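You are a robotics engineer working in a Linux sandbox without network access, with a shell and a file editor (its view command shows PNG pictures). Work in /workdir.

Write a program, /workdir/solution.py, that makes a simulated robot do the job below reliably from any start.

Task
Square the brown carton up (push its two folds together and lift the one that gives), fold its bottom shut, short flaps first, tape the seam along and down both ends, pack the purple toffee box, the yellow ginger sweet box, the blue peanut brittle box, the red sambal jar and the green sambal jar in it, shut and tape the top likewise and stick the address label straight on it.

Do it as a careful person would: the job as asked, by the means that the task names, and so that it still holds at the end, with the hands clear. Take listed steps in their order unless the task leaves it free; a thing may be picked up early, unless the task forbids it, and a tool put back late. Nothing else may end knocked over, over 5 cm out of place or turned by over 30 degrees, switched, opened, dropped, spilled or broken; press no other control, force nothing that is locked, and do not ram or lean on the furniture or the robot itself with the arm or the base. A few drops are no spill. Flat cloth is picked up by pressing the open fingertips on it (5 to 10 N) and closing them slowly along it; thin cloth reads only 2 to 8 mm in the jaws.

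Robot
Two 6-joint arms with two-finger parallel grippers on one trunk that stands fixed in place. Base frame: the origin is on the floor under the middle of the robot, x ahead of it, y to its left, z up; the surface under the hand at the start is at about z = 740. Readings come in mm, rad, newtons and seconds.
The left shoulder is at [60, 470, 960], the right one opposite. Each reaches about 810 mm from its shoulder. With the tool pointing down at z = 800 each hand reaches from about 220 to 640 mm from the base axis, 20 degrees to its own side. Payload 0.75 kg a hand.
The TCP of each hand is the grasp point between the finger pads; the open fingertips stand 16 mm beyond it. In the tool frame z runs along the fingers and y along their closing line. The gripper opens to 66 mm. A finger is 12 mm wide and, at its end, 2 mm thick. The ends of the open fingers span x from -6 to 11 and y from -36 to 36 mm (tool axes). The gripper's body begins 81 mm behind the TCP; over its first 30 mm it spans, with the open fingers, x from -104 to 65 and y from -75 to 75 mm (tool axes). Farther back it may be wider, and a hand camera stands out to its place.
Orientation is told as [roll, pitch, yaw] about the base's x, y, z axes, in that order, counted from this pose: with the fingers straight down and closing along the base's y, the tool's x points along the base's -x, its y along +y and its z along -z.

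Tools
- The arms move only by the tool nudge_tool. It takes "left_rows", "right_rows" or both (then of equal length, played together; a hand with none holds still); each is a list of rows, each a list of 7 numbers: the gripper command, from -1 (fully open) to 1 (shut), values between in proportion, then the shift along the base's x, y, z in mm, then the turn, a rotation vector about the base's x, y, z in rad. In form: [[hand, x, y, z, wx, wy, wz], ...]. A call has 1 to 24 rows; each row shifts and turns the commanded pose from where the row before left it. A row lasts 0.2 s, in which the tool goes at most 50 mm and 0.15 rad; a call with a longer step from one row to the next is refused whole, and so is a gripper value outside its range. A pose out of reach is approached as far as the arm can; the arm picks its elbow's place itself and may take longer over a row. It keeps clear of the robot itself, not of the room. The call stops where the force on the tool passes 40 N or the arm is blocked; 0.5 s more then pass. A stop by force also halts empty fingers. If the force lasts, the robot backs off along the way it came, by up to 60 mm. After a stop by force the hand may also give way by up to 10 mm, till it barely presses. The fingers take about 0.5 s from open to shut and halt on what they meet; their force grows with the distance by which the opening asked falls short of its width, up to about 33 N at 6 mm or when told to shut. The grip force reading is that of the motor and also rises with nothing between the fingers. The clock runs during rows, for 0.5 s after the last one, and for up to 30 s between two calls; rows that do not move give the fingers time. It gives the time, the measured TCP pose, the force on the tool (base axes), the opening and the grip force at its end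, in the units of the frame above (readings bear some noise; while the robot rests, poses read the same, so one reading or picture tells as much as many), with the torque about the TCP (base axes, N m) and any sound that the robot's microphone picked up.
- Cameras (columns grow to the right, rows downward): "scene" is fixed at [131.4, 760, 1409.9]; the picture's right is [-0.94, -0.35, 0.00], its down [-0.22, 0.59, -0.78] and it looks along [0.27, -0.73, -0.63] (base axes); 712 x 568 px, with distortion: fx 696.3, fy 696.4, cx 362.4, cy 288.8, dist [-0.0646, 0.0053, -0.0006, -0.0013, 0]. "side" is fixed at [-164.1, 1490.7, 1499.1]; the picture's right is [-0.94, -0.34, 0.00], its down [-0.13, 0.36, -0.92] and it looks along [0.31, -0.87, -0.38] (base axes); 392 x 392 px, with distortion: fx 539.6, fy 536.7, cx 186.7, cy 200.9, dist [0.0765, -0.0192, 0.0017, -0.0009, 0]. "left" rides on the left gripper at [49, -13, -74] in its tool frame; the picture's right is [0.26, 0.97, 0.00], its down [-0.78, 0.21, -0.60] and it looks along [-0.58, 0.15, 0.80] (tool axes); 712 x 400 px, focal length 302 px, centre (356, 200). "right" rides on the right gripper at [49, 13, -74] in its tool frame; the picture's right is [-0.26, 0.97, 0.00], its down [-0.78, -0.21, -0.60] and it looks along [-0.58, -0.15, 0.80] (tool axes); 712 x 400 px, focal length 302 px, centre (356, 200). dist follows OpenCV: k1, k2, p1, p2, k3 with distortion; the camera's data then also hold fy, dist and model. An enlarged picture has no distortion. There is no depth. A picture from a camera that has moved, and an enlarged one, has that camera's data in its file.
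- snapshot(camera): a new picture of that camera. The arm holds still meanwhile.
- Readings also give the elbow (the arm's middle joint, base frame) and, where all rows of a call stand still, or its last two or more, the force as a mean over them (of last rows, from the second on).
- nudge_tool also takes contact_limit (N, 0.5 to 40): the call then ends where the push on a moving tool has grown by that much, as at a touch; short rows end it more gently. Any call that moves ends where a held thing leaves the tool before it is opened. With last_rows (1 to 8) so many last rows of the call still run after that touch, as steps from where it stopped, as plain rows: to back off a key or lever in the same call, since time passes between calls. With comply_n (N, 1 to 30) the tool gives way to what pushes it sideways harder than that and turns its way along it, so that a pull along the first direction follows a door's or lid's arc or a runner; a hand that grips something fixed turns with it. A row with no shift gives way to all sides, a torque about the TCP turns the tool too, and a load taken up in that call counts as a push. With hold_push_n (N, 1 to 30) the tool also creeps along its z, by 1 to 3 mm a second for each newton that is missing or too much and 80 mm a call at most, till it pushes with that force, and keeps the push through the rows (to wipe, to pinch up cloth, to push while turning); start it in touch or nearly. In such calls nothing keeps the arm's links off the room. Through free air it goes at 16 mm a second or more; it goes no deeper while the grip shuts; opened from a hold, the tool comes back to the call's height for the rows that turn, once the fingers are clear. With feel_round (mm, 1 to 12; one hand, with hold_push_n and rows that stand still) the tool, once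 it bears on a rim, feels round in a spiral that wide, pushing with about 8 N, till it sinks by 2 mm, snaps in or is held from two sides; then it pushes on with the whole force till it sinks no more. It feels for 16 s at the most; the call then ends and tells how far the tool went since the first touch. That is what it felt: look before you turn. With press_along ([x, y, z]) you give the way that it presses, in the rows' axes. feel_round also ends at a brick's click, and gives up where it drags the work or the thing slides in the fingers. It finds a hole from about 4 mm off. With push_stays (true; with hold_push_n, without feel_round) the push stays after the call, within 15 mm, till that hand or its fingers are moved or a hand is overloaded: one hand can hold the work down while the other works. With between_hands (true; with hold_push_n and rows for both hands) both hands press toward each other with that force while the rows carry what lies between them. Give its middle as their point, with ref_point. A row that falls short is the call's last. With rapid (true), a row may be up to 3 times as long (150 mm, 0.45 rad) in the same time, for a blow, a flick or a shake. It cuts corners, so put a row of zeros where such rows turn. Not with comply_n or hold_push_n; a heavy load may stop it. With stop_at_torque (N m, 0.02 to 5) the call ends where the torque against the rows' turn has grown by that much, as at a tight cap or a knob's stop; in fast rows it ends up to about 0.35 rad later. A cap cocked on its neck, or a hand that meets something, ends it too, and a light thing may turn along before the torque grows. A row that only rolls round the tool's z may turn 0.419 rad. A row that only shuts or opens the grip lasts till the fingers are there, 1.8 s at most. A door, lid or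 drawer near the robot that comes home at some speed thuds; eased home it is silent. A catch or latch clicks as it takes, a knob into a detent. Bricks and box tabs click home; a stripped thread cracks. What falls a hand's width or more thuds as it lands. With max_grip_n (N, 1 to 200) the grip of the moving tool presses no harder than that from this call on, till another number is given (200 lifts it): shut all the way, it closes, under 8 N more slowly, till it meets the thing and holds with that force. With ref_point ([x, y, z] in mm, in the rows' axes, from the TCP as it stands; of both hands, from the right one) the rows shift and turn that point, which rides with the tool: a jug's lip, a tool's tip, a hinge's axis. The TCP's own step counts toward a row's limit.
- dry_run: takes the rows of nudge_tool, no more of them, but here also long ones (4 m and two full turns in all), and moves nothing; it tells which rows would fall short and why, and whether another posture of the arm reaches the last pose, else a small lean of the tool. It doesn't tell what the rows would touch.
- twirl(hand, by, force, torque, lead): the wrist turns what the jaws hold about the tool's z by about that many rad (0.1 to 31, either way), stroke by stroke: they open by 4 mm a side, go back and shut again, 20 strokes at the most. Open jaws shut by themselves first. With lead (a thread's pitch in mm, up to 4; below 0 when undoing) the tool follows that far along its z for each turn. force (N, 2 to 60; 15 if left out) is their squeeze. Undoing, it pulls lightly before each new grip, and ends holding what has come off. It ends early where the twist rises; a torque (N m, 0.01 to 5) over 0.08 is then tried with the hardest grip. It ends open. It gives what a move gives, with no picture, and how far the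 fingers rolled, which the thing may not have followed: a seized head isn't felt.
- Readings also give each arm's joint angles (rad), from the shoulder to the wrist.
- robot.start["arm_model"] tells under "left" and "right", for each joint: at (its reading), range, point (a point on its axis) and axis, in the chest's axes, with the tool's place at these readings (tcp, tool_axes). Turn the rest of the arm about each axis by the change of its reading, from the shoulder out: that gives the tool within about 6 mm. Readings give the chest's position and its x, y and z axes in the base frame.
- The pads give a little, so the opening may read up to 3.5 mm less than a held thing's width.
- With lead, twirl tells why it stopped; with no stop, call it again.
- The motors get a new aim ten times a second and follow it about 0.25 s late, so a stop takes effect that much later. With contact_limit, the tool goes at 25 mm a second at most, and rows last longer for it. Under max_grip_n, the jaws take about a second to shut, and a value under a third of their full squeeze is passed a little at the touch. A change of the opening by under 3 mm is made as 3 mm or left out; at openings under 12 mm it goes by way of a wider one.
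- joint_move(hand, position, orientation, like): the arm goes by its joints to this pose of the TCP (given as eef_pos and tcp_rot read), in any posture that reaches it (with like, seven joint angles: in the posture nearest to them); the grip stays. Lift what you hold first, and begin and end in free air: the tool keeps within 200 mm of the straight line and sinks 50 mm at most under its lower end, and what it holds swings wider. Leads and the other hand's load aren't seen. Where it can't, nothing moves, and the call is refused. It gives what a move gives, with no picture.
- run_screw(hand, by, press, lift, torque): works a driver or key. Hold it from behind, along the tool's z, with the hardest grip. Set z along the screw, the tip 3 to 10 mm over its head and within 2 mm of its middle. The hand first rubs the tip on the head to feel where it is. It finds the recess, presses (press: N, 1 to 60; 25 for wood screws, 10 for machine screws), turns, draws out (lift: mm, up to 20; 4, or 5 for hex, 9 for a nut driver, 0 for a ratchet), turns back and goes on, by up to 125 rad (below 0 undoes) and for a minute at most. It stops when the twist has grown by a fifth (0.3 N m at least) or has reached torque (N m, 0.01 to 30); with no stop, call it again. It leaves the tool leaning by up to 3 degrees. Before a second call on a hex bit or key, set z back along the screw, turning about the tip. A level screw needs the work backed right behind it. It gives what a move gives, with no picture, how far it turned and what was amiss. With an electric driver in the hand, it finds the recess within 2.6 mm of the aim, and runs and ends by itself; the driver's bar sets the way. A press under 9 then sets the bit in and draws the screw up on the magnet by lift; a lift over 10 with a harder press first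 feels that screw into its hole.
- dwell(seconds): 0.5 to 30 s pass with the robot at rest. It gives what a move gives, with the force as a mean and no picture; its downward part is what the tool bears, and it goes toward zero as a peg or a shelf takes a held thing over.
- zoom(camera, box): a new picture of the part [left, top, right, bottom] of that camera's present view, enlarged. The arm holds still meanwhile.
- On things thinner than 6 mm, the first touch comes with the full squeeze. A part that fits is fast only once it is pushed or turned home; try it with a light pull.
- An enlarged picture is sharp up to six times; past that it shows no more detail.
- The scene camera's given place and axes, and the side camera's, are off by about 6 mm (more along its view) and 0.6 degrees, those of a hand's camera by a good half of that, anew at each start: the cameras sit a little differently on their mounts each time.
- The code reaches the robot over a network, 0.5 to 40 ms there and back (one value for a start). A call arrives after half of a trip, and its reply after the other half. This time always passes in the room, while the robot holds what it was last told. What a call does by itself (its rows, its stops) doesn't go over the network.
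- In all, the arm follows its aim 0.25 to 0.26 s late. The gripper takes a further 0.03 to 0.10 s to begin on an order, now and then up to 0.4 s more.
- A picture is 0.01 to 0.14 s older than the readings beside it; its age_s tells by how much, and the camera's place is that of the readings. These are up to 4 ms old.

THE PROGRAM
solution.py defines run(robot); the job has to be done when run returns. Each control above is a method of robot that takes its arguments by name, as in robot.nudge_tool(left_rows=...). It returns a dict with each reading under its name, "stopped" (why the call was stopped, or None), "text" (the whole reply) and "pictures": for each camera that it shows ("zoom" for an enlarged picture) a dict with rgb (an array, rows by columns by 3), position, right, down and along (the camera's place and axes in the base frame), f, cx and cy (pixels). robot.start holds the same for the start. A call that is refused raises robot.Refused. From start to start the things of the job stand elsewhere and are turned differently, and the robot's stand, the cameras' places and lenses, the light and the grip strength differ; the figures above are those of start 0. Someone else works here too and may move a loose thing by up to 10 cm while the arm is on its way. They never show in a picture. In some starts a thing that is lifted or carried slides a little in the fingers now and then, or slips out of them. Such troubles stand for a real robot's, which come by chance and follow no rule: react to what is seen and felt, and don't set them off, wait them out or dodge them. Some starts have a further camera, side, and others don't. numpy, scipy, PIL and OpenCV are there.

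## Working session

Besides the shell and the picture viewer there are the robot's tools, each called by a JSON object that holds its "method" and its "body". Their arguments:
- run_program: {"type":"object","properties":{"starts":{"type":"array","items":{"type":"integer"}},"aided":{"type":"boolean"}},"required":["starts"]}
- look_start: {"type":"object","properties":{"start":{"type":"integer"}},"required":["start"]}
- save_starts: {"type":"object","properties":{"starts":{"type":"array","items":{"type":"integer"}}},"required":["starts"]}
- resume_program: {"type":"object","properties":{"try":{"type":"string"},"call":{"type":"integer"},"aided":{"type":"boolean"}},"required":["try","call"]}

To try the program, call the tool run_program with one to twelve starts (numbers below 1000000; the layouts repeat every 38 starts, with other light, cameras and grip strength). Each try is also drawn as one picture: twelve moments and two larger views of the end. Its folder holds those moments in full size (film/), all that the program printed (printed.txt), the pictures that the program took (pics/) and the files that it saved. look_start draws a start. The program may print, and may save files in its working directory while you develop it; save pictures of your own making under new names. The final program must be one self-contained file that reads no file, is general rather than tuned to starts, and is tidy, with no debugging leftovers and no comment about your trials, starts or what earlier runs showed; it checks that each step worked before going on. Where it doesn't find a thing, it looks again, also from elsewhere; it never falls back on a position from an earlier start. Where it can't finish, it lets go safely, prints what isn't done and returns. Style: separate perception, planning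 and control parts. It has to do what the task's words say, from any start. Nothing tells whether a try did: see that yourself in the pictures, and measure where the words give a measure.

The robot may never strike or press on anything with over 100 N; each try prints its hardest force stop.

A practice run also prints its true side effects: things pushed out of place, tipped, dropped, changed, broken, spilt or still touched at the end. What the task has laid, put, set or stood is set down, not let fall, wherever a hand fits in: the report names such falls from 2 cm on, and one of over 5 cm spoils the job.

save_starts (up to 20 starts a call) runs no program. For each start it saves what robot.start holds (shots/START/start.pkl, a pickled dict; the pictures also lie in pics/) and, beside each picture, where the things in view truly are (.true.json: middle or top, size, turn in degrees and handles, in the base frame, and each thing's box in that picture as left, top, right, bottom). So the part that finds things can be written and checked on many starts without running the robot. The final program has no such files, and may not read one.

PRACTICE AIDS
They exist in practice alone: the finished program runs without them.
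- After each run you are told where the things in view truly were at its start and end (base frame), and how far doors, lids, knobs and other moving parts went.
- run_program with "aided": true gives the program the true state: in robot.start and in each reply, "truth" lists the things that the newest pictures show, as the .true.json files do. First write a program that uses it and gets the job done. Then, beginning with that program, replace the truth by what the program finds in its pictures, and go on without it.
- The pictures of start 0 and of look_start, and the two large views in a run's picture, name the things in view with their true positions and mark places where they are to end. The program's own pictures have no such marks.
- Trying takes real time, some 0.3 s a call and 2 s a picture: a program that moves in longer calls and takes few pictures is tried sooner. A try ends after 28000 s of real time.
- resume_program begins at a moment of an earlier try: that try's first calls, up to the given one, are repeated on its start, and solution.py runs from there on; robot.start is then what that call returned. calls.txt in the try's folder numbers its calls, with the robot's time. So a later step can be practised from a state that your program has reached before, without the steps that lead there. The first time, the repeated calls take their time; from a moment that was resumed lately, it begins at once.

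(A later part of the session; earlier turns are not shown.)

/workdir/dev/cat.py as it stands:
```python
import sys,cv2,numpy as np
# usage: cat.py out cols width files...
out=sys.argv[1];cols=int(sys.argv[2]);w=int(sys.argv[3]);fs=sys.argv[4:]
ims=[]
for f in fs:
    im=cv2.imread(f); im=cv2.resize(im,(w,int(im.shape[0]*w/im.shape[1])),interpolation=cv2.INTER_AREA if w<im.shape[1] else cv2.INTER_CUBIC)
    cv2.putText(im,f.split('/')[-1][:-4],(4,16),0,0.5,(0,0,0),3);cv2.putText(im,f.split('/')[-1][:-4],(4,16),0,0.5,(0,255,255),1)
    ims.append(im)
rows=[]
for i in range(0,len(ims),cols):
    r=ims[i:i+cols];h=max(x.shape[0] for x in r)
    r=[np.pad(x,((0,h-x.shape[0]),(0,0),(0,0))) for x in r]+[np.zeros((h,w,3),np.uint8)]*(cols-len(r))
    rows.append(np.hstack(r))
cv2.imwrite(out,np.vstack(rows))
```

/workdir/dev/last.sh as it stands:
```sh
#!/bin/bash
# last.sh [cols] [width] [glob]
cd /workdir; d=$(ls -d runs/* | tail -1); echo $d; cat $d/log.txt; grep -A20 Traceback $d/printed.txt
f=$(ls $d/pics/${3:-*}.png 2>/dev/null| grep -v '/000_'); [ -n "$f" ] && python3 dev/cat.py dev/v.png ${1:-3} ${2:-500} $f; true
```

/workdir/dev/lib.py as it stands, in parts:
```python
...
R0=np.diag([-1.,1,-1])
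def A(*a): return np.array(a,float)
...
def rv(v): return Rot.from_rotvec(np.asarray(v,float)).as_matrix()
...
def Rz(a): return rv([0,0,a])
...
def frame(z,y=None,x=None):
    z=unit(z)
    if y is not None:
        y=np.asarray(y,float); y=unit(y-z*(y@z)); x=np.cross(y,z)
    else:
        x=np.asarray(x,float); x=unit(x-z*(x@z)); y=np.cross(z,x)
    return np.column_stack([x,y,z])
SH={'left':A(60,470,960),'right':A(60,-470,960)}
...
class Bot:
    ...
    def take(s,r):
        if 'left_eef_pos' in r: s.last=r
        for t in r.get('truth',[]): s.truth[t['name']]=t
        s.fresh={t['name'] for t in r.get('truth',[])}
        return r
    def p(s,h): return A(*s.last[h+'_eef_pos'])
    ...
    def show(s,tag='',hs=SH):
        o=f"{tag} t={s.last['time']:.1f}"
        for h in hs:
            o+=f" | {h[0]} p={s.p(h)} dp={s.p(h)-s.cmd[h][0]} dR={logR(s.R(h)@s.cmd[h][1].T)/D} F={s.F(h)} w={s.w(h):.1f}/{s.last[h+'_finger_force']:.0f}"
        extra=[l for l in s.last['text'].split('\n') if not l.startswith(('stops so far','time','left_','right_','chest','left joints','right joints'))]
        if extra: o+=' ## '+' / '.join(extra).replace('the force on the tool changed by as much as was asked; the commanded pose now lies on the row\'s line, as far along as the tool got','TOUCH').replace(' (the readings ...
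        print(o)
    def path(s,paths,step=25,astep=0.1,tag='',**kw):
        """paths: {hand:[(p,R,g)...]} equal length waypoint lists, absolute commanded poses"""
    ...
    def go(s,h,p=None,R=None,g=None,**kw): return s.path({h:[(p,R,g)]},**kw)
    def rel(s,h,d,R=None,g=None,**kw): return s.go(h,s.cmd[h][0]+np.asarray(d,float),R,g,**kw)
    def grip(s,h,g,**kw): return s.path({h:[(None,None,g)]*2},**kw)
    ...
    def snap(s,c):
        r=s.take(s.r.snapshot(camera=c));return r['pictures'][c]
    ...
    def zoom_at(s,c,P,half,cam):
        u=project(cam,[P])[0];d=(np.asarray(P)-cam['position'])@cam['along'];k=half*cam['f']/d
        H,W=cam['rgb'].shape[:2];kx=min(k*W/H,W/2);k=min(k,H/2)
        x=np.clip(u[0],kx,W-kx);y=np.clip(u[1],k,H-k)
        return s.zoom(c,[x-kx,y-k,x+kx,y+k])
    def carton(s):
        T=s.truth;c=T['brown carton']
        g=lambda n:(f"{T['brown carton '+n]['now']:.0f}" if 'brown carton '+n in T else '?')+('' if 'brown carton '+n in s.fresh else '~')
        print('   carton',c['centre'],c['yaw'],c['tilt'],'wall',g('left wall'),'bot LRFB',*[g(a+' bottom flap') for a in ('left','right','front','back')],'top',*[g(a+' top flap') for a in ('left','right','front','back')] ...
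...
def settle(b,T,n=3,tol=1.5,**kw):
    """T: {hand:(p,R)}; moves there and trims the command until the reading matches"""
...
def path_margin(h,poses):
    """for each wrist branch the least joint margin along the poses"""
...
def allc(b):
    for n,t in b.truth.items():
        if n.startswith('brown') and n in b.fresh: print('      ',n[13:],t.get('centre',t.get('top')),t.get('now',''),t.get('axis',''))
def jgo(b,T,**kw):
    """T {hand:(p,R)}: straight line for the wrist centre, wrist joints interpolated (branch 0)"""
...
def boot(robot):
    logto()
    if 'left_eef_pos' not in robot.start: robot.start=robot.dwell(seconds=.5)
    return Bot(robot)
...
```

```bash
cd /workdir; cat > solution.py <<'E'
import sys;sys.path.insert(0,'/workdir/dev')
from lib import *
def run(robot):
    b=boot(robot);b.show();h='left'
    b.g[h]=-1
    b.path({'right':[(b.p('right')+Z*60,None),(A(330,-350,1050),R0)]},step=45,astep=.14)
    cam=b.snap('scene');b.carton()
    c=b.truth['brown carton'];C=A(*c['centre']);u=Rz(c['yaw']*D)@A(1,0,0);v=np.cross(Z,u)
    M0=C+u*13+Z*87;G=C+u*26-v*116+Z*171.5;a=30
    R=frame(v*np.cos(a*D)+u*np.sin(a*D),x=-u)
    b.go(h,b.p(h)+Z*100,step=45)
    jgo(b,{h:(G-v*70+Z*60-u*100,R)})
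    settle(b,{h:(G-v*60,R)},n=1);b.snap(h)
    settle(b,{h:(G,R)},n=1);b.snap(h)
    b.grip(h,1);b.zoom_at('scene',M0,230,cam);b.carton()
    p0,R=b.cmd[h];yaw=-30*D-c['yaw']*D
    def pose(s):
        Q=Rz(yaw*np.clip(2*s-1,0,1))@rv(-u*90*D*min(1,s*1.5));M=M0+(A(390,-40,876)-M0)*s+Z*(90*np.sin(np.pi*min(s*1.5,1))+50*min(1,s*4))
        return (M+Q@(p0-M0),Q@R)
    for s0 in (0,1/3,2/3):
        b.path({h:[pose(s0+k/3/10) for k in range(1,11)]});b.zoom_at('scene',M0+Z*70,260,cam);b.carton()
    b.rel(h,-Z*50,step=10);b.zoom_at('scene',M0+Z*70,260,cam);b.carton()
    b.grip(h,-1);b.rel(h,Z*80);b.zoom_at('scene',M0+Z*70,260,cam);b.carton();allc(b)
E
```

```text
(no output)
```

{"method": "resume_program", "body": {"try": "016_start3", "call": 31, "aided": true}}

```text
start 3: the program ran to its end; ended at 71 s after 24 calls; force stops 0; side effects: none; picture: runs/028_start3/film.png
truly, at the start (base frame, mm): brown carton middle [414.0, -7.0, 742.0], turned -85.0 degrees; purple toffee box middle [335.0, 192.0, 756.0], turned -92.0 degrees; brown carton inside top [370.0, -11.0, 828.0], turned -85.0 degrees; yellow ginger sweet box middle [447.0, 317.0, 755.0], turned -151.0 degrees; blue peanut brittle box middle [524.0, 213.0, 757.0], turned 12.0 degrees; red sambal jar middle [260.0, 163.0, 770.0], turned -19.0 degrees; green sambal jar middle [258.0, 315.0, 770.0], turned 127.0 degrees; address label middle [623.0, -304.0, 815.0], turned -113.0 degrees; brown carton front bottom flap middle [321.0, -16.0, 742.0], turned to 0.0 degrees (shut 90.0, open 0.0); brown carton left bottom flap middle [321.0, 20.0, 749.0], turned to 0.0 degrees (shut 90.0, open 0.0); brown carton back bottom flap middle [337.0, -185.0, 752.0], turned to 0.0 degrees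 (shut 90.0, open 0.0); brown carton left wall middle [411.0, 28.0, 749.0], turned to 2.0 degrees (shut 90.0, open 0.0); brown carton back wall middle [430.0, -176.0, 752.0], turned to 178.0 degrees (shut 90.0, open 0.0); brown carton right bottom flap middle [344.0, -219.0, 745.0], turned to -0.0 degrees (shut 90.0, open 0.0); brown carton right wall middle [433.0, -211.0, 745.0], turned to 2.0 degrees (shut 90.0, open 0.0); brown carton front top flap middle [507.0, 2.0, 742.0], turned to 0.0 degrees (shut 90.0, open 0.0)
truly, at the end (base frame, mm): brown carton middle [342.0, -116.0, 876.0], turned -27.0 degrees; purple toffee box middle [324.0, 254.0, 756.0], turned -82.0 degrees; brown carton inside top [381.0, -39.0, 921.0], turned -27.0 degrees; yellow ginger sweet box middle [447.0, 317.0, 755.0], turned -151.0 degrees; blue peanut brittle box middle [529.0, 245.0, 757.0], turned 3.0 degrees; red sambal jar middle [236.0, 169.0, 770.0], turned -15.0 degrees; green sambal jar middle [258.0, 315.0, 770.0], turned 127.0 degrees; address label middle [623.0, -304.0, 815.0], turned -113.0 degrees; brown carton back bottom flap middle [449.0, 22.0, 970.0], turned to -0.8 degrees (shut 90.0, open 0.0); brown carton right bottom flap middle [503.0, -103.0, 966.0], turned to 1.0 degrees (shut 90.0, open 0.0); brown carton left bottom flap middle [288.0, 8.0, 966.0], turned to 1.3 degrees (shut 90.0, open 0.0); brown carton back wall middle [449.0, 21.0, 876.0], turned to 101.3 degrees (shut 90.0, open 0.0); brown carton front bottom flap middle [342.0, -116.0, 970.0], turned to 0.5 degrees (shut 90.0, open 0.0); brown carton right wall middle [504.0, -103.0, 876.0], turned to 78.7 degrees (shut 90.0, open 0.0); brown carton left wall middle [287.0, 8.0, 876.0], turned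 to 78.7 degrees (shut 90.0, open 0.0); brown carton back top flap middle [449.0, 21.0, 783.0], turned to -0.1 degrees (shut 90.0, open 0.0)
truly, parts that move: brown carton front bottom flap turns from 90 (shut) to 0 (open) degrees: 0 at the start, 0 to 1.1 on the way, 0.5 at the end; brown carton left bottom flap turns from 90 (shut) to 0 (open) degrees: 0 at the start, 0 to 1.6 on the way, 1.3 at the end; brown carton back bottom flap turns from 90 (shut) to 0 (open) degrees: 0 at the start, -2.9 to 2.2 on the way, -0.8 at the end; brown carton left wall turns from 90 (shut) to 0 (open) degrees: 2 at the start, 2 to 135 on the way, 78.7 at the end; brown carton back wall turns from 90 (shut) to 0 (open) degrees: 178 at the start, 45 to 178 on the way, 101.3 at the end; brown carton right bottom flap turns from 90 (shut) to 0 (open) degrees: -0 at the start, -0.2 to 2.1 on the way, 1 at the end; brown carton right wall turns from 90 (shut) to 0 (open) degrees: 2 at the start, 2 to 135 on the way, 78.7 at the end; brown carton front top flap turns from 90 (shut) to 0 (open) degrees: 0 at the start, 0 to 0.1 on the way, 0.1 at the end
```

```bash
cd /workdir; bash dev/last.sh 3 480 | cut -c1-200
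```

```text
runs/028_start3
 t=39.5 | l p=[381.8 248.7 935.8] dp=[0. 0. 0.] dR=[0. 0. 0.] F=[ 0.5 -0.4 -0.9] w=66.0/0 | r p=[ 430.7 -160.1  966.7] dp=[0. 0. 0.] dR=[0. 0. 0.] F=[ 2.9  0.9 -0.3] w=66.0/0
 t=43.0 | r p=[ 333.4 -347.9 1059.6] dp=[3.4 2.1 9.6] dR=[-2.   0.3  1.5] F=[ 1.7  0.3 -0.2] w=66.0/0
   carton [434.0, 68.0, 742.0] -85.0 0 wall 81 bot LRFB 1 2~ 0 0 top 1 0~ 0 -0
 t=44.2 | l p=[ 381.1  248.6 1029. ] dp=[-0.6 -0.2 -6.9] dR=[0.3 0.6 0.1] F=[ 0.1  0.1 -1. ] w=66.0/0
 t=50.9 | l p=[243.3 125.4 974.4] dp=[ 1.  -0.1  0.9] dR=[ 1.5 -0.8 -0.5] F=[-1.  -1.8 -1.8] w=66.0/0
 t=52.4 | l p=[259.7  32.5 915.4] dp=[-1.2  5.7  1.9] dR=[ 0.9 -0.6 -0.6] F=[-0.5  1.9  1.7] w=66.0/0
 t=53.1 | l p=[260.9  25.5 914. ] dp=[-1.1  3.9  2.2] dR=[ 0.8 -1.  -0.8] F=[0.1 1.7 0.6] w=66.0/0
 t=54.2 | l p=[321.9  33.2 913.4] dp=[ 1.2  1.2 -0.1] dR=[ 1.  -0.9 -0.4] F=[-0.2 -0.9  0.2] w=66.0/0
 t=55.0 | l p=[322.6  34.5 912.1] dp=[ 3.   3.6 -1.5] dR=[ 1.4 -1.  -0.3] F=[ 0.1 -0.5  1.4] w=66.0/0
 t=56.7 | l p=[321.   32.8 917.4] dp=[1.4 1.9 3.8] dR=[ 0.8 -1.5 -0.7] F=[0.2 0.1 4.3] w=3.3/26
   carton [434.0, 68.0, 742.0] -85.0 1 wall 81 bot LRFB 1 1 0 2 top 1~ 0~ 0~ -0
 t=60.2 | l p=[ 398.     8.8 1120.5] dp=[-0.4  1.4 -6.8] dR=[ 0.8 -0.4 -0.1] F=[-2.   3.2 -3. ] w=2.6/26
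   carton [345.0, 14.0, 920.0] -83.0 47 wall 80 bot LRFB 1 1 0 0 top 1~ 0~ 0~ -0
 t=63.8 | l p=[ 488.6   13.6 1027.2] dp=[ 0.3  1.3 -0.3] dR=[ 1.2 -0.9 -0.3] F=[ 0.5 -0.4 -0.2] w=2.6/26
   carton [324.0, -45.0, 907.0] -64.0 88 wall 80 bot LRFB 1 1 0 -2 top 1~ 0~ 0~ -0
 t=66.3 | l p=[ 448.    26.7 1026.3] dp=[  3.6   0.4 -16.9] dR=[3.1 0.5 0.1] F=[ 3.4 -4.1 -1.3] w=2.6/26
   carton [344.0, -115.0, 903.0] -27.0 87 wall 80 bot LRFB 1 1 0 -3 top 1~ 0~ 0~ -0
 t=67.9 | l p=[448.   28.2 992. ] dp=[ 3.6  1.9 -1.2] dR=[ 2.  -0.7  0.3] F=[ 2.5 -2.6  5. ] w=2.6/26
   carton [342.0, -116.0, 876.0] -27.0 90 wall 79 bot LRFB 1 1 0 -1 top 1~ 0~ 0~ -0
 t=69.2 | l p=[445.9  28.8 988.1] dp=[ 1.5  2.5 -5.1] dR=[ 2.  -0.2  0.3] F=[ 2.  -2.6  1.3] w=65.3/0
 t=70.5 | l p=[ 446.7   29.3 1069.6] dp=[ 2.3  3.  -3.6] dR=[ 1.9 -0.3  0.8] F=[-3.5  3.2 -2. ] w=65.3/0
   carton [342.0, -116.0, 876.0] -27.0 90 wall 79 bot LRFB 1 1 0 -1 top 1~ 0~ 0~ -0
        [342.0, -116.0, 876.0]  
       inside [381.0, -39.0, 921.0]  
       left wall [287.0, 8.0, 876.0] 78.7 [0.0, 0.0, 1.0]
       left bottom flap [288.0, 8.0, 966.0] 1.3 [0.62, 0.79, 0.0]
       right wall [504.0, -103.0, 876.0] 78.7 [0.0, 0.0, 1.0]
       right bottom flap [503.0, -103.0, 966.0] 1.0 [-0.62, -0.79, 0.0]
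       back wall [449.0, 21.0, 876.0] 101.3 [0.0, 0.0, 1.0]
       back bottom flap [449.0, 22.0, 970.0] -0.8 [0.89, -0.45, 0.0]
       back top flap [449.0, 21.0, 783.0] -0.1 [-0.89, 0.45, 0.0]
       front bottom flap [342.0, -116.0, 970.0] 0.5 [-0.89, 0.45, 0.0]
```

View /workdir/dev/v.png

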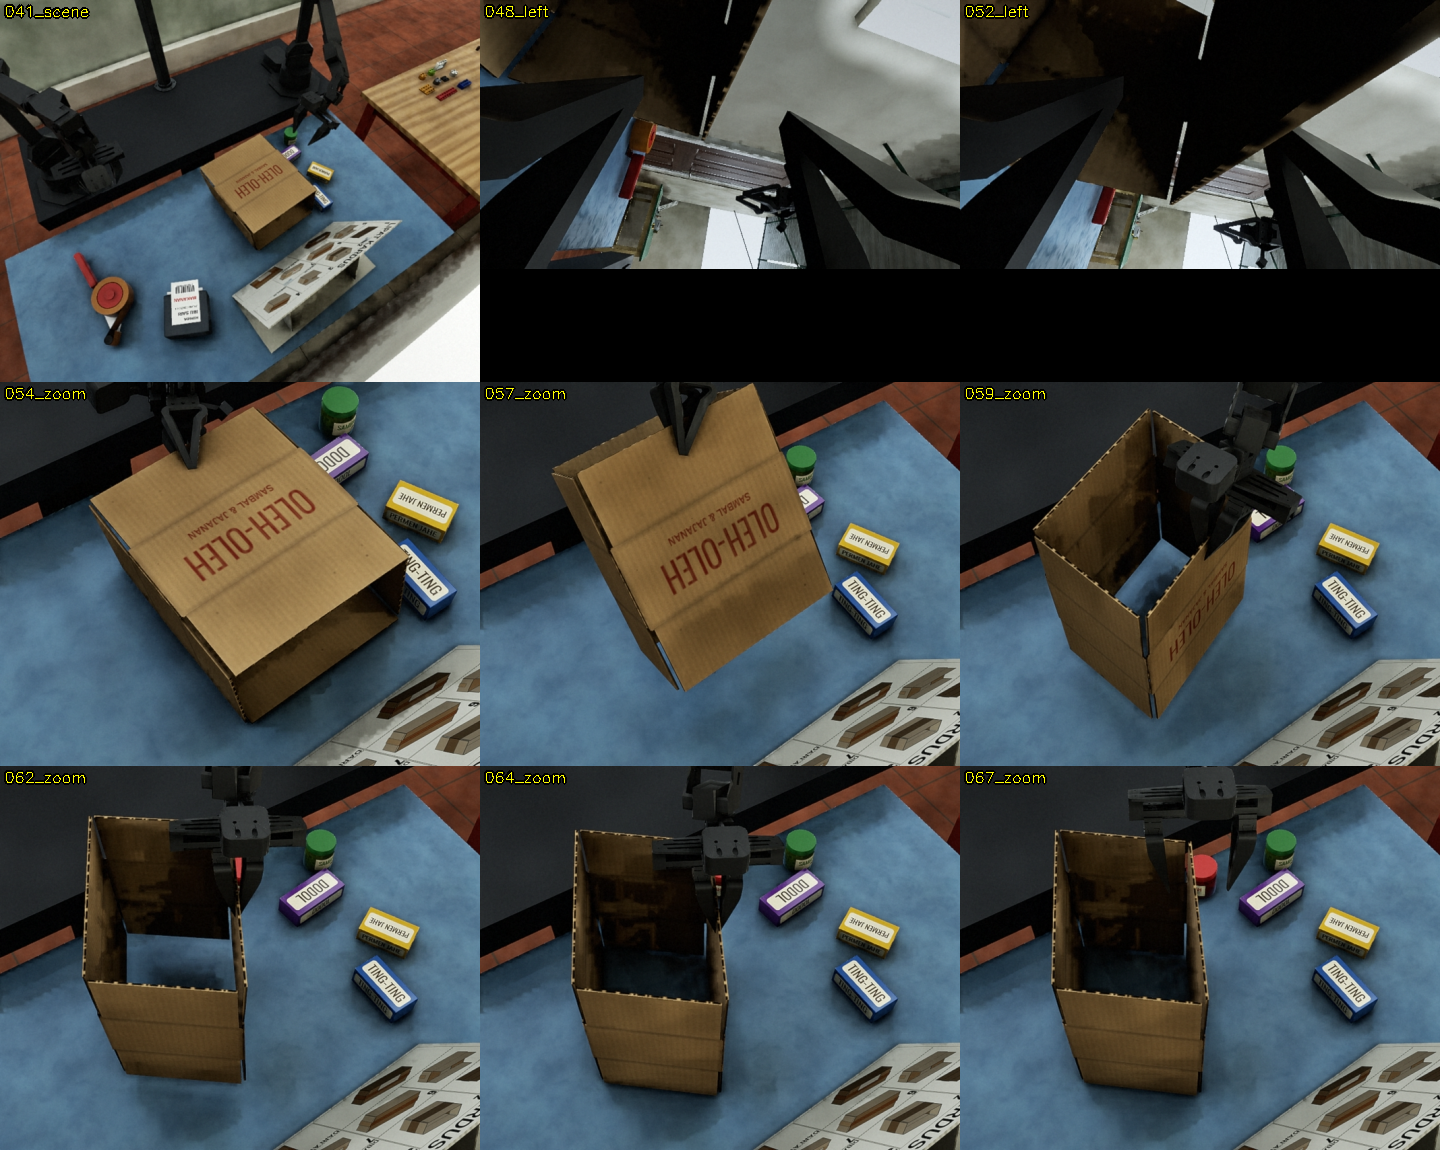

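```bash
cd /workdir; cat >> dev/lib.py <<'E'
def box_true(b):
    """centre, seam direction (front wall's u), normal toward the back wall"""
    T=b.truth;c=T['brown carton'];s=Rz(c['yaw']*D)@A(1,0,0);F=A(*c['centre'])
    M=A(*T['brown carton inside']['top']);n=np.cross(Z,s);n*=np.sign((M-F)@n)
    w=T['brown carton left wall']['now'];d=n*np.sin(w*D)+s*np.cos(w*D)
    return F+n*1.85+85*d,s,n,w
E
cat > solution.py <<'E'
import sys;sys.path.insert(0,'/workdir/dev')
from lib import *
def run(robot):
    b=boot(robot);h='left';cam=b.snap('scene');b.g[h]=1
    c=b.truth['brown carton'];C=A(*c['centre']);u=Rz(c['yaw']*D)@A(1,0,0);v=np.cross(Z,u)
    M0=C+u*13+Z*87
    p0,R=b.cmd[h];yaw=-45*D-c['yaw']*D
    def pose(s):
        Q=Rz(yaw*np.clip(2*s-1,0,1))@rv(-u*90*D*min(1,s*1.5));M=M0+(A(360,-50,876)-M0)*s+Z*(90*np.sin(np.pi*min(s*1.5,1))+50*min(1,s*4))
        return (M+Q@(p0-M0),Q@R)
    b.path({h:[pose(k/24) for k in range(1,25)]},astep=.14,step=45)
    b.rel(h,-Z*52,step=10);b.grip(h,-1);b.rel(h,Z*70);b.snap('scene');b.carton()
    M,s,n,w=box_true(b);print(M,s,n,w);sd={'left':-1,'right':1}
    def fp(h,a,r=68):
        o=s*sd[h];H=M+o*120+Z*47;lean=np.interp(a,(60,130),(32,18))*D
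        R=frame(-Z*np.cos(lean)-o*np.sin(lean),x=-o)
        t=H+r*(Z*np.cos(a*D)-o*np.sin(a*D))+3.7*(o*np.cos(a*D)+Z*np.sin(a*D))
        return t-R@A(np.interp(a,(60,120),(11,-6)),0,16),R
    b.g={h:1 for h in SH}
    jgo(b,{h:(fp(h,-20)[0]+Z*70,fp(h,-20)[1]) for h in SH})
    settle(b,{h:fp(h,-20) for h in SH},n=1)
    a0=-20
    for a1 in (15,50,90,20,140,60):
        b.path({h:[fp(h,a) for a in np.linspace(a0,a1,int(abs(a1-a0)/7)+1)[1:]] for h in SH});a0=a1
        b.zoom_at('scene',M+Z*50,200,cam);b.carton()
    b.take(robot.dwell(seconds=20));b.snap('scene');b.carton()
E
```

```text
(no output)
```

{"method": "resume_program", "body": {"try": "028_start3", "call": 53, "aided": true}}

```text
start 3: the program crashed; ended at 77 s after 6 calls; force stops 2, the hardest at 47 N; side effects: paket left top is still touched; paket back bottom is still touched; picture: runs/029_start3/film.png
truly, at the start (base frame, mm): brown carton middle [414.0, -7.0, 742.0], turned -85.0 degrees; purple toffee box middle [335.0, 192.0, 756.0], turned -92.0 degrees; brown carton inside top [370.0, -11.0, 828.0], turned -85.0 degrees; yellow ginger sweet box middle [447.0, 317.0, 755.0], turned -151.0 degrees; blue peanut brittle box middle [524.0, 213.0, 757.0], turned 12.0 degrees; red sambal jar middle [260.0, 163.0, 770.0], turned -19.0 degrees; green sambal jar middle [258.0, 315.0, 770.0], turned 127.0 degrees; address label middle [623.0, -304.0, 815.0], turned -113.0 degrees; brown carton front bottom flap middle [321.0, -16.0, 742.0], turned to 0.0 degrees (shut 90.0, open 0.0); brown carton left bottom flap middle [321.0, 20.0, 749.0], turned to 0.0 degrees (shut 90.0, open 0.0); brown carton back bottom flap middle [337.0, -185.0, 752.0], turned to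 0.0 degrees (shut 90.0, open 0.0); brown carton left wall middle [411.0, 28.0, 749.0], turned to 2.0 degrees (shut 90.0, open 0.0); brown carton back wall middle [430.0, -176.0, 752.0], turned to 178.0 degrees (shut 90.0, open 0.0); brown carton right bottom flap middle [344.0, -219.0, 745.0], turned to -0.0 degrees (shut 90.0, open 0.0); brown carton right wall middle [433.0, -211.0, 745.0], turned to 2.0 degrees (shut 90.0, open 0.0); brown carton front top flap middle [507.0, 2.0, 742.0], turned to 0.0 degrees (shut 90.0, open 0.0)
truly, at the end (base frame, mm): brown carton middle [311.0, -184.0, 952.0], turned -27.0 degrees; purple toffee box middle [324.0, 254.0, 756.0], turned -82.0 degrees; brown carton inside top [346.0, -115.0, 892.0], turned -27.0 degrees; yellow ginger sweet box middle [447.0, 317.0, 755.0], turned -151.0 degrees; blue peanut brittle box middle [529.0, 245.0, 757.0], turned 3.0 degrees; red sambal jar middle [236.0, 169.0, 770.0], turned -15.0 degrees; green sambal jar middle [258.0, 315.0, 770.0], turned 127.0 degrees; address label middle [623.0, -304.0, 815.0], turned -113.0 degrees; brown carton back bottom flap middle [411.0, -58.0, 837.0], turned to 0.2 degrees (shut 90.0, open 0.0); brown carton back wall middle [373.0, -134.0, 797.0], turned to 101.4 degrees (shut 90.0, open 0.0); brown carton right bottom flap middle [487.0, -140.0, 912.0], turned to 1.0 degrees (shut 90.0, open 0.0); brown carton left bottom flap middle [271.0, -32.0, 913.0], turned to 1.3 degrees (shut 90.0, open 0.0); brown carton front bottom flap middle [350.0, -108.0, 991.0], turned to 0.5 degrees (shut 90.0, open 0.0); brown carton right wall middle [451.0, -213.0, 874.0], turned to 78.6 degrees (shut 90.0, open 0.0); brown carton front top flap middle [273.0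, -259.0, 911.0], turned to 1.1 degrees (shut 90.0, open 0.0); brown carton left wall middle [233.0, -104.0, 875.0], turned to 78.6 degrees (shut 90.0, open 0.0)
truly, parts that move: brown carton front bottom flap turns from 90 (shut) to 0 (open) degrees: 0 at the start, 0 to 0.5 on the way, 0.5 at the end; brown carton left bottom flap turns from 90 (shut) to 0 (open) degrees: 0 at the start, 0 to 1.3 on the way, 1.3 at the end; brown carton back bottom flap turns from 90 (shut) to 0 (open) degrees: 0 at the start, -3.7 to 2.2 on the way, 0.2 at the end; brown carton left wall turns from 90 (shut) to 0 (open) degrees: 2 at the start, 2 to 81.3 on the way, 78.6 at the end; brown carton back wall turns from 90 (shut) to 0 (open) degrees: 178 at the start, 98.7 to 178 on the way, 101.4 at the end; brown carton right bottom flap turns from 90 (shut) to 0 (open) degrees: -0 at the start, -0 to 1.5 on the way, 1 at the end; brown carton right wall turns from 90 (shut) to 0 (open) degrees: 2 at the start, 2 to 81.3 on the way, 78.6 at the end; brown carton front top flap turns from 90 (shut) to 0 (open) degrees: 0 at the start, 0 to 1.1 on the way, 1.1 at the end
Traceback (most recent call last):
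  File "solution.py", line 20, in run
    jgo(b,{h:(fp(h,-20)[0]+Z*70,fp(h,-20)[1]) for h in SH})
    ~~~^^^^^^^^^^^^^^^^^^^^^^^^^^^^^^^^^^^^^^^^^^^^^^^^^^^^
  File "/workdir/dev/lib.py", line 214, in jgo
    q1=ik(h,p,R)[0 if q0[4]>0 else 1]
       ~~~~~~~~~^^^^^^^^^^^^^^^^^^^^^
IndexError: list index out of range
```

```bash
cd /workdir; bash dev/last.sh 3 420 '*zoom' | cut -c1-200
```

```text
runs/029_start3
 t=73.1 | l p=[398.6 -39.9 807.8] dp=[11.1  2.3 58. ] dR=[ 6.5 -2.6 16.1] F=[ 2.2 -4.2  0. ] w=2.6/26 ## stopped in row 17 (left hand): the force on the tool passed its limit at 47 N
 t=74.7 | l p=[405.1 -43.1 812.4] dp=[ 6.5 -3.2 56.6] dR=[-3.1 -0.8 -0.1] F=[-0.3 -0.6  3.7] w=2.6/26 ## stopped in row 6 (left hand): the force on the tool passed its limit at 41 N
 t=76.0 | l p=[405.  -43.1 812.4] dp=[-0.1  0.   0. ] dR=[-0.  -0.  -0.1] F=[ 0.  -0.8  0.7] w=65.7/0
 t=77.2 | l p=[406.1 -43.5 871.9] dp=[  1.   -0.4 -10.5] dR=[0.4 0.3 0.1] F=[ 1.8 -1.9 -3. ] w=65.7/0
   carton [311.0, -184.0, 952.0] -27.0 155 wall 79 bot LRFB 1 1 0 0 top ?~ ?~ 1 -0~
[ 364.6 -115.7  952. ] [ 0.9 -0.5  0. ] [ 0.5  0.9 -0. ] 78.6
Traceback (most recent call last):
  File "solution.py", line 20, in run
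    jgo(b,{h:(fp(h,-20)[0]+Z*70,fp(h,-20)[1]) for h in SH})
    ~~~^^^^^^^^^^^^^^^^^^^^^^^^^^^^^^^^^^^^^^^^^^^^^^^^^^^^
  File "/workdir/dev/lib.py", line 214, in jgo
    q1=ik(h,p,R)[0 if q0[4]>0 else 1]
       ~~~~~~~~~^^^^^^^^^^^^^^^^^^^^^
IndexError: list index out of range
```

View /workdir/dev/v.png

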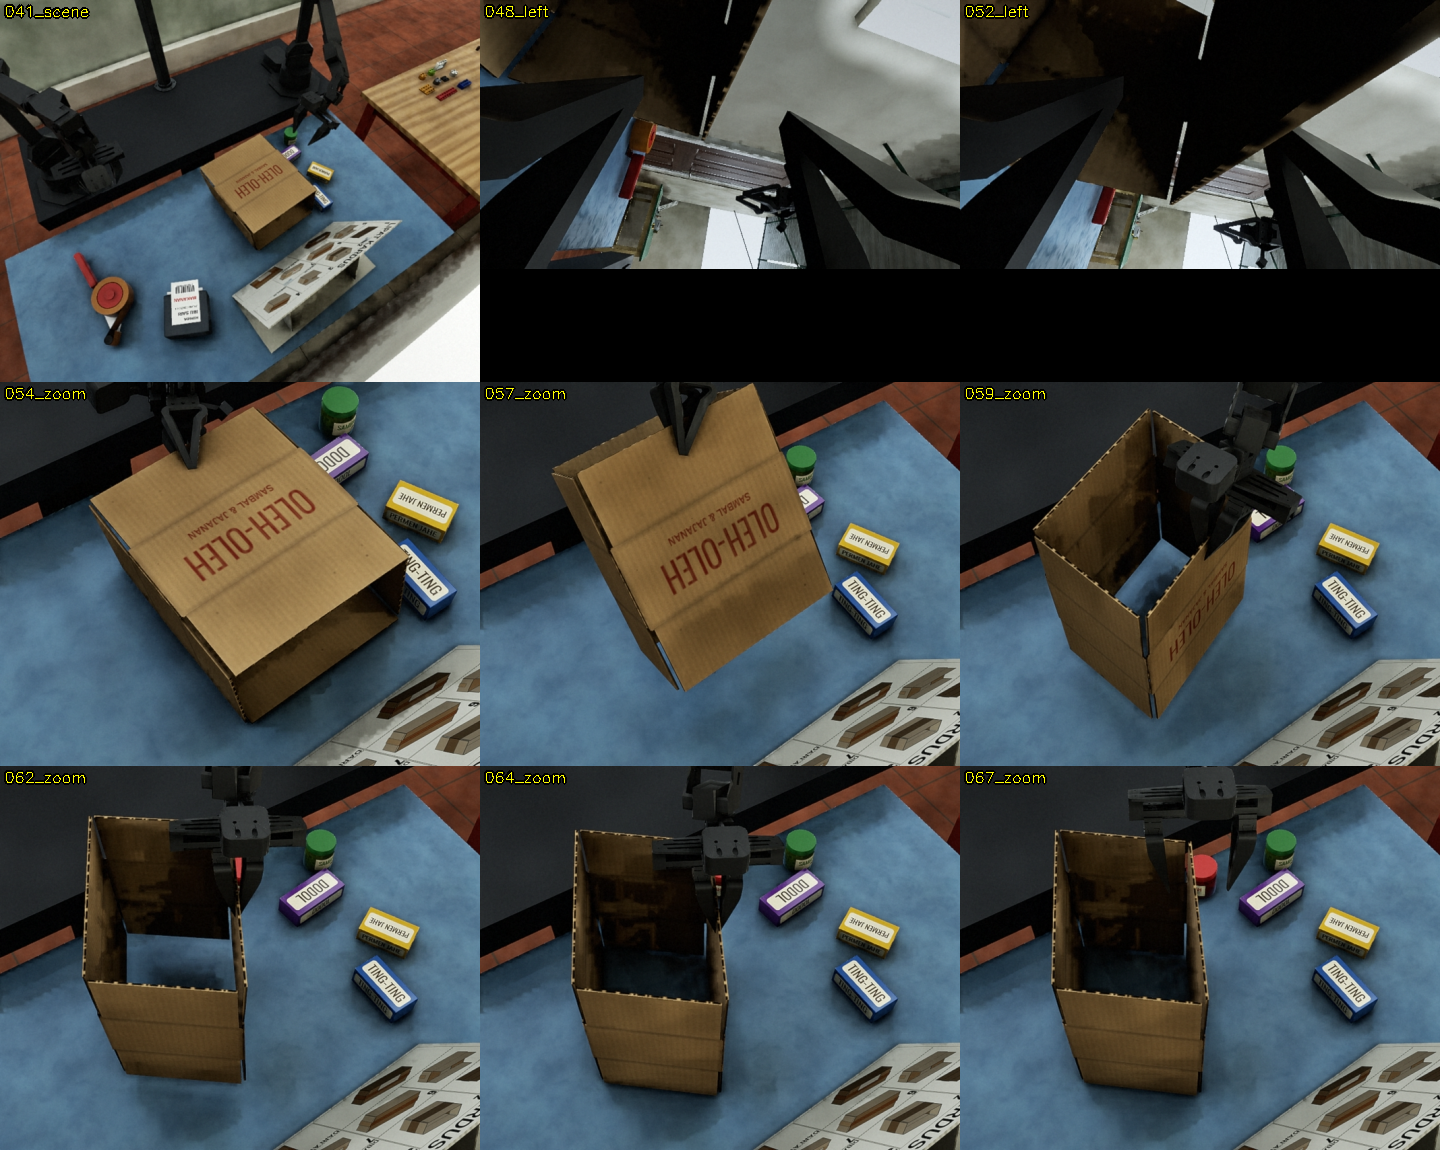

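```bash
cd /workdir; sed -i 's/^f=/rm -f dev\/v.png; f=/' dev/last.sh; tail -26 runs/028_start3/calls.txt | awk '{printf "%s:%s:%s  ",$1,$2,substr($4,1,4)}'; echo 'cd /workdir; d=${2:-$(ls -d runs/* | tail -1)}; tail -${1:-30} $d/calls.txt | awk '"'"'{printf "%s:%s%s ",$1,$2,substr($4,1,1)}'"'"'; echo' > dev/c.sh
```

```text
30:37.0:nudg  31:39.5:nudg  32:43.0:nudg  33:43.0:snap  34:44.2:nudg  35:49.5:nudg  36:50.9:nudg  37:52.4:nudg  38:53.1:nudg  39:53.1:snap  40:54.2:nudg  41:55.0:nudg  42:55.0:snap  43:56.7:nudg  44:56.7:zoom  45:60.2:nudg  46:60.2:zoom  47:63.8:nudg  48:63.8:zoom  49:66.3:nudg  50:66.3:zoom  51:67.9:nudg  52:67.9:zoom  53:69.2:nudg  54:70.5:nudg  55:70.5:zoom  
```

{"method": "resume_program", "body": {"try": "028_start3", "call": 43, "aided": true}}

```text
start 3: the program crashed; ended at 66 s after 6 calls; force stops 0; side effects: none; picture: runs/030_start3/film.png
truly, at the start (base frame, mm): brown carton middle [414.0, -7.0, 742.0], turned -85.0 degrees; purple toffee box middle [335.0, 192.0, 756.0], turned -92.0 degrees; brown carton inside top [370.0, -11.0, 828.0], turned -85.0 degrees; yellow ginger sweet box middle [447.0, 317.0, 755.0], turned -151.0 degrees; blue peanut brittle box middle [524.0, 213.0, 757.0], turned 12.0 degrees; red sambal jar middle [260.0, 163.0, 770.0], turned -19.0 degrees; green sambal jar middle [258.0, 315.0, 770.0], turned 127.0 degrees; address label middle [623.0, -304.0, 815.0], turned -113.0 degrees; brown carton front bottom flap middle [321.0, -16.0, 742.0], turned to 0.0 degrees (shut 90.0, open 0.0); brown carton left bottom flap middle [321.0, 20.0, 749.0], turned to 0.0 degrees (shut 90.0, open 0.0); brown carton back bottom flap middle [337.0, -185.0, 752.0], turned to 0.0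 degrees (shut 90.0, open 0.0); brown carton left wall middle [411.0, 28.0, 749.0], turned to 2.0 degrees (shut 90.0, open 0.0); brown carton back wall middle [430.0, -176.0, 752.0], turned to 178.0 degrees (shut 90.0, open 0.0); brown carton right bottom flap middle [344.0, -219.0, 745.0], turned to -0.0 degrees (shut 90.0, open 0.0); brown carton right wall middle [433.0, -211.0, 745.0], turned to 2.0 degrees (shut 90.0, open 0.0); brown carton front top flap middle [507.0, 2.0, 742.0], turned to 0.0 degrees (shut 90.0, open 0.0)
truly, at the end (base frame, mm): brown carton middle [295.0, -111.0, 876.0], turned -42.0 degrees; purple toffee box middle [324.0, 254.0, 756.0], turned -82.0 degrees; brown carton inside top [353.0, -47.0, 921.0], turned -42.0 degrees; yellow ginger sweet box middle [447.0, 317.0, 755.0], turned -151.0 degrees; blue peanut brittle box middle [529.0, 245.0, 757.0], turned 3.0 degrees; red sambal jar middle [236.0, 169.0, 770.0], turned -17.0 degrees; green sambal jar middle [258.0, 315.0, 770.0], turned 127.0 degrees; address label middle [623.0, -304.0, 815.0], turned -113.0 degrees; brown carton back bottom flap middle [433.0, -5.0, 970.0], turned to -1.0 degrees (shut 90.0, open 0.0); brown carton right bottom flap middle [453.0, -140.0, 966.0], turned to 1.0 degrees (shut 90.0, open 0.0); brown carton left bottom flap middle [274.0, 23.0, 966.0], turned to 1.3 degrees (shut 90.0, open 0.0); brown carton back wall middle [432.0, -5.0, 876.0], turned to 100.5 degrees (shut 90.0, open 0.0); brown carton front bottom flap middle [295.0, -111.0, 970.0], turned to 0.5 degrees (shut 90.0, open 0.0); brown carton right wall middle [453.0, -140.0, 876.0], turned to 79.5 degrees (shut 90.0, open 0.0); brown carton left wall middle [273.0, 24.0,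 876.0], turned to 79.5 degrees (shut 90.0, open 0.0); brown carton back top flap middle [432.0, -5.0, 783.0], turned to -0.1 degrees (shut 90.0, open 0.0)
truly, parts that move: brown carton front bottom flap turns from 90 (shut) to 0 (open) degrees: 0 at the start, 0 to 0.5 on the way, 0.5 at the end; brown carton left bottom flap turns from 90 (shut) to 0 (open) degrees: 0 at the start, 0 to 1.3 on the way, 1.3 at the end; brown carton back bottom flap turns from 90 (shut) to 0 (open) degrees: 0 at the start, -2.7 to 2.2 on the way, -1 at the end; brown carton left wall turns from 90 (shut) to 0 (open) degrees: 2 at the start, 2 to 81.3 on the way, 79.5 at the end; brown carton back wall turns from 90 (shut) to 0 (open) degrees: 178 at the start, 98.7 to 178 on the way, 100.5 at the end; brown carton right bottom flap turns from 90 (shut) to 0 (open) degrees: -0 at the start, -0 to 1.5 on the way, 1 at the end; brown carton right wall turns from 90 (shut) to 0 (open) degrees: 2 at the start, 2 to 81.3 on the way, 79.5 at the end; brown carton front top flap turns from 90 (shut) to 0 (open) degrees: 0 at the start, 0 to 0.1 on the way, 0.1 at the end
Traceback (most recent call last):
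  File "solution.py", line 20, in run
    jgo(b,{h:(fp(h,-20)[0]+Z*70,fp(h,-20)[1]) for h in SH})
    ~~~^^^^^^^^^^^^^^^^^^^^^^^^^^^^^^^^^^^^^^^^^^^^^^^^^^^^
  File "/workdir/dev/lib.py", line 214, in jgo
    q1=ik(h,p,R)[0 if q0[4]>0 else 1]
       ~~~~~~~~~^^^^^^^^^^^^^^^^^^^^^
IndexError: list index out of range
```

```bash
cd /workdir; bash dev/last.sh 3 420 '*zoom' | cut -c1-200; bash dev/c.sh 26
```

```text
runs/030_start3
 t=62.2 | l p=[ 433.7    2.4 1020.5] dp=[  2.6  -1.3 -21.1] dR=[2.1 1.6 1. ] F=[ 1.8 -3.3 -1.7] w=2.6/26
 t=64.0 | l p=[432.3   2.4 991.6] dp=[ 1.2 -1.3  2. ] dR=[0.4 0.5 0.5] F=[-0.2 -0.2  8.8] w=2.6/26
 t=65.3 | l p=[431.2   3.8 986.6] dp=[ 0.1  0.1 -3. ] dR=[0.6 0.8 1. ] F=[-0.1 -0.9  1.8] w=65.3/0
 t=66.4 | l p=[ 431.     4.2 1051.8] dp=[-0.1  0.5 -7.8] dR=[0.9 1.3 1.2] F=[-3.5  3.7 -1.7] w=65.3/0
   carton [295.0, -111.0, 876.0] -42.0 90 wall 80 bot LRFB 1 1 0 -1 top ?~ 0~ ?~ -0
[363.7 -57.9 876. ] [ 0.7 -0.7  0. ] [ 0.7  0.7 -0. ] 79.5
Traceback (most recent call last):
  File "solution.py", line 20, in run
    jgo(b,{h:(fp(h,-20)[0]+Z*70,fp(h,-20)[1]) for h in SH})
    ~~~^^^^^^^^^^^^^^^^^^^^^^^^^^^^^^^^^^^^^^^^^^^^^^^^^^^^
  File "/workdir/dev/lib.py", line 214, in jgo
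    q1=ik(h,p,R)[0 if q0[4]>0 else 1]
       ~~~~~~~~~^^^^^^^^^^^^^^^^^^^^^
IndexError: list index out of range
24:29.8n 25:29.8z 26:31.3n 27:32.9n 28:34.4n 29:35.7n 30:37.0n 31:39.5n 32:43.0n 33:43.0s 34:44.2n 35:49.5n 36:50.9n 37:52.4n 38:53.1n 39:53.1s 40:54.2n 41:55.0n 42:55.0s 43:56.7n 44:56.7s 45:62.2n 46:64.0n 47:65.3n 48:66.4n 49:66.4s 
```

View /workdir/dev/v.png

```text
The path /workdir/dev/v.png does not exist. Please provide a valid path.
```

```bash
cd /workdir; cat > solution.py <<'E'
import sys;sys.path.insert(0,'/workdir/dev')
from lib import *
def run(robot):
    b=boot(robot);cam=b.snap('scene')
    M,s,n,w=box_true(b);print(M,s,n,w);sd={'left':-1,'right':1}
    def fp(h,a,r=68):
        o=s*sd[h];H=M+o*120+Z*47;lean=np.interp(a,(0,60,130),(12,28,18))*D
        R=frame(-Z*np.cos(lean)-o*np.sin(lean),x=-o)
        t=H+r*(Z*np.cos(a*D)-o*np.sin(a*D))+3.7*(o*np.cos(a*D)+Z*np.sin(a*D))
        return t-R@A(np.interp(a,(60,120),(11,-6)),0,16),R
    b.g={h:1 for h in SH}
    for h in SH: print(path_margin(h,[fp(h,a) for a in range(-20,140,10)]))
    jgo(b,{'left':(fp('left',-20)[0]+Z*60,fp('left',-20)[1]),'right':(fp('right',-20)[0]-n*130,fp('right',-20)[1])})
    settle(b,{h:fp(h,-20) for h in SH},n=1)
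    a0=-20
    for a1 in (15,50,90,20,140,60):
        b.path({h:[fp(h,a) for a in np.linspace(a0,a1,int(abs(a1-a0)/7)+1)[1:]] for h in SH});a0=a1
        b.zoom_at('scene',M+Z*50,200,cam);b.carton()
    b.take(robot.dwell(seconds=20));b.snap('scene');b.carton()
E
```

```text
(no output)
```

{"method": "resume_program", "body": {"try": "030_start3", "call": 48, "aided": true}}

```text
start 3: the program ran to its end; ended at 110 s after 19 calls; force stops 0; side effects: paket front bottom is still touched; picture: runs/031_start3/film.png
truly, at the start (base frame, mm): brown carton middle [414.0, -7.0, 742.0], turned -85.0 degrees; purple toffee box middle [335.0, 192.0, 756.0], turned -92.0 degrees; brown carton inside top [370.0, -11.0, 828.0], turned -85.0 degrees; yellow ginger sweet box middle [447.0, 317.0, 755.0], turned -151.0 degrees; blue peanut brittle box middle [524.0, 213.0, 757.0], turned 12.0 degrees; red sambal jar middle [260.0, 163.0, 770.0], turned -19.0 degrees; green sambal jar middle [258.0, 315.0, 770.0], turned 127.0 degrees; address label middle [623.0, -304.0, 815.0], turned -113.0 degrees; brown carton front bottom flap middle [321.0, -16.0, 742.0], turned to 0.0 degrees (shut 90.0, open 0.0); brown carton left bottom flap middle [321.0, 20.0, 749.0], turned to 0.0 degrees (shut 90.0, open 0.0); brown carton back bottom flap middle [337.0, -185.0, 752.0], turned to 0.0 degrees (shut 90.0, open 0.0); brown carton left wall middle [411.0, 28.0, 749.0], turned to 2.0 degrees (shut 90.0, open 0.0); brown carton back wall middle [430.0, -176.0, 752.0], turned to 178.0 degrees (shut 90.0, open 0.0); brown carton right bottom flap middle [344.0, -219.0, 745.0], turned to -0.0 degrees (shut 90.0, open 0.0); brown carton right wall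 middle [433.0, -211.0, 745.0], turned to 2.0 degrees (shut 90.0, open 0.0); brown carton front top flap middle [507.0, 2.0, 742.0], turned to 0.0 degrees (shut 90.0, open 0.0)
truly, at the end (base frame, mm): brown carton middle [400.0, -103.0, 877.0], turned 22.0 degrees; purple toffee box middle [324.0, 254.0, 756.0], turned -82.0 degrees; brown carton inside top [367.0, -23.0, 921.0], turned 22.0 degrees; yellow ginger sweet box middle [447.0, 317.0, 755.0], turned -151.0 degrees; blue peanut brittle box middle [529.0, 245.0, 757.0], turned 3.0 degrees; red sambal jar middle [236.0, 169.0, 770.0], turned -17.0 degrees; green sambal jar middle [258.0, 315.0, 770.0], turned 127.0 degrees; address label middle [623.0, -304.0, 815.0], turned -113.0 degrees; brown carton front bottom flap middle [399.0, -102.0, 970.0], turned to 1.5 degrees (shut 90.0, open 0.0); brown carton left bottom flap middle [308.0, -64.0, 967.0], turned to 0.3 degrees (shut 90.0, open 0.0); brown carton left wall middle [308.0, -64.0, 877.0], turned to 53.1 degrees (shut 90.0, open 0.0); brown carton back bottom flap middle [441.0, 65.0, 970.0], turned to -1.2 degrees (shut 90.0, open 0.0); brown carton front top flap middle [400.0, -104.0, 783.0], turned to -1.3 degrees (shut 90.0, open 0.0); brown carton right bottom flap middle [532.0, 26.0, 966.0], turned to 1.3 degrees (shut 90.0, open 0.0); brown carton back wall middle [441.0, 65.0, 876.0], turned to 126.9 degrees (shut 90.0, open 0.0); brown carton left top flap middle [308.0, -65.0, 787.0], turned to 0.9 degrees (shut 90.0, open 0.0)
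truly, parts that move: brown carton front bottom flap turns from 90 (shut) to 0 (open) degrees: 0 at the start, -1.5 to 5.3 on the way, 1.5 at the end; brown carton left bottom flap turns from 90 (shut) to 0 (open) degrees: 0 at the start, -2.6 to 5.1 on the way, 0.3 at the end; brown carton back bottom flap turns from 90 (shut) to 0 (open) degrees: 0 at the start, -2.7 to 2.2 on the way, -1.2 at the end; brown carton left wall turns from 90 (shut) to 0 (open) degrees: 2 at the start, 2 to 80.9 on the way, 53.1 at the end; brown carton back wall turns from 90 (shut) to 0 (open) degrees: 178 at the start, 99.1 to 178 on the way, 126.9 at the end; brown carton right bottom flap turns from 90 (shut) to 0 (open) degrees: -0 at the start, -0 to 4.3 on the way, 1.3 at the end; brown carton right wall turns from 90 (shut) to 0 (open) degrees: 2 at the start, 2 to 80.9 on the way, 50.7 at the end; brown carton front top flap turns from 90 (shut) to 0 (open) degrees: 0 at the start, -5.3 to 0 on the way, -1.3 at the end
```

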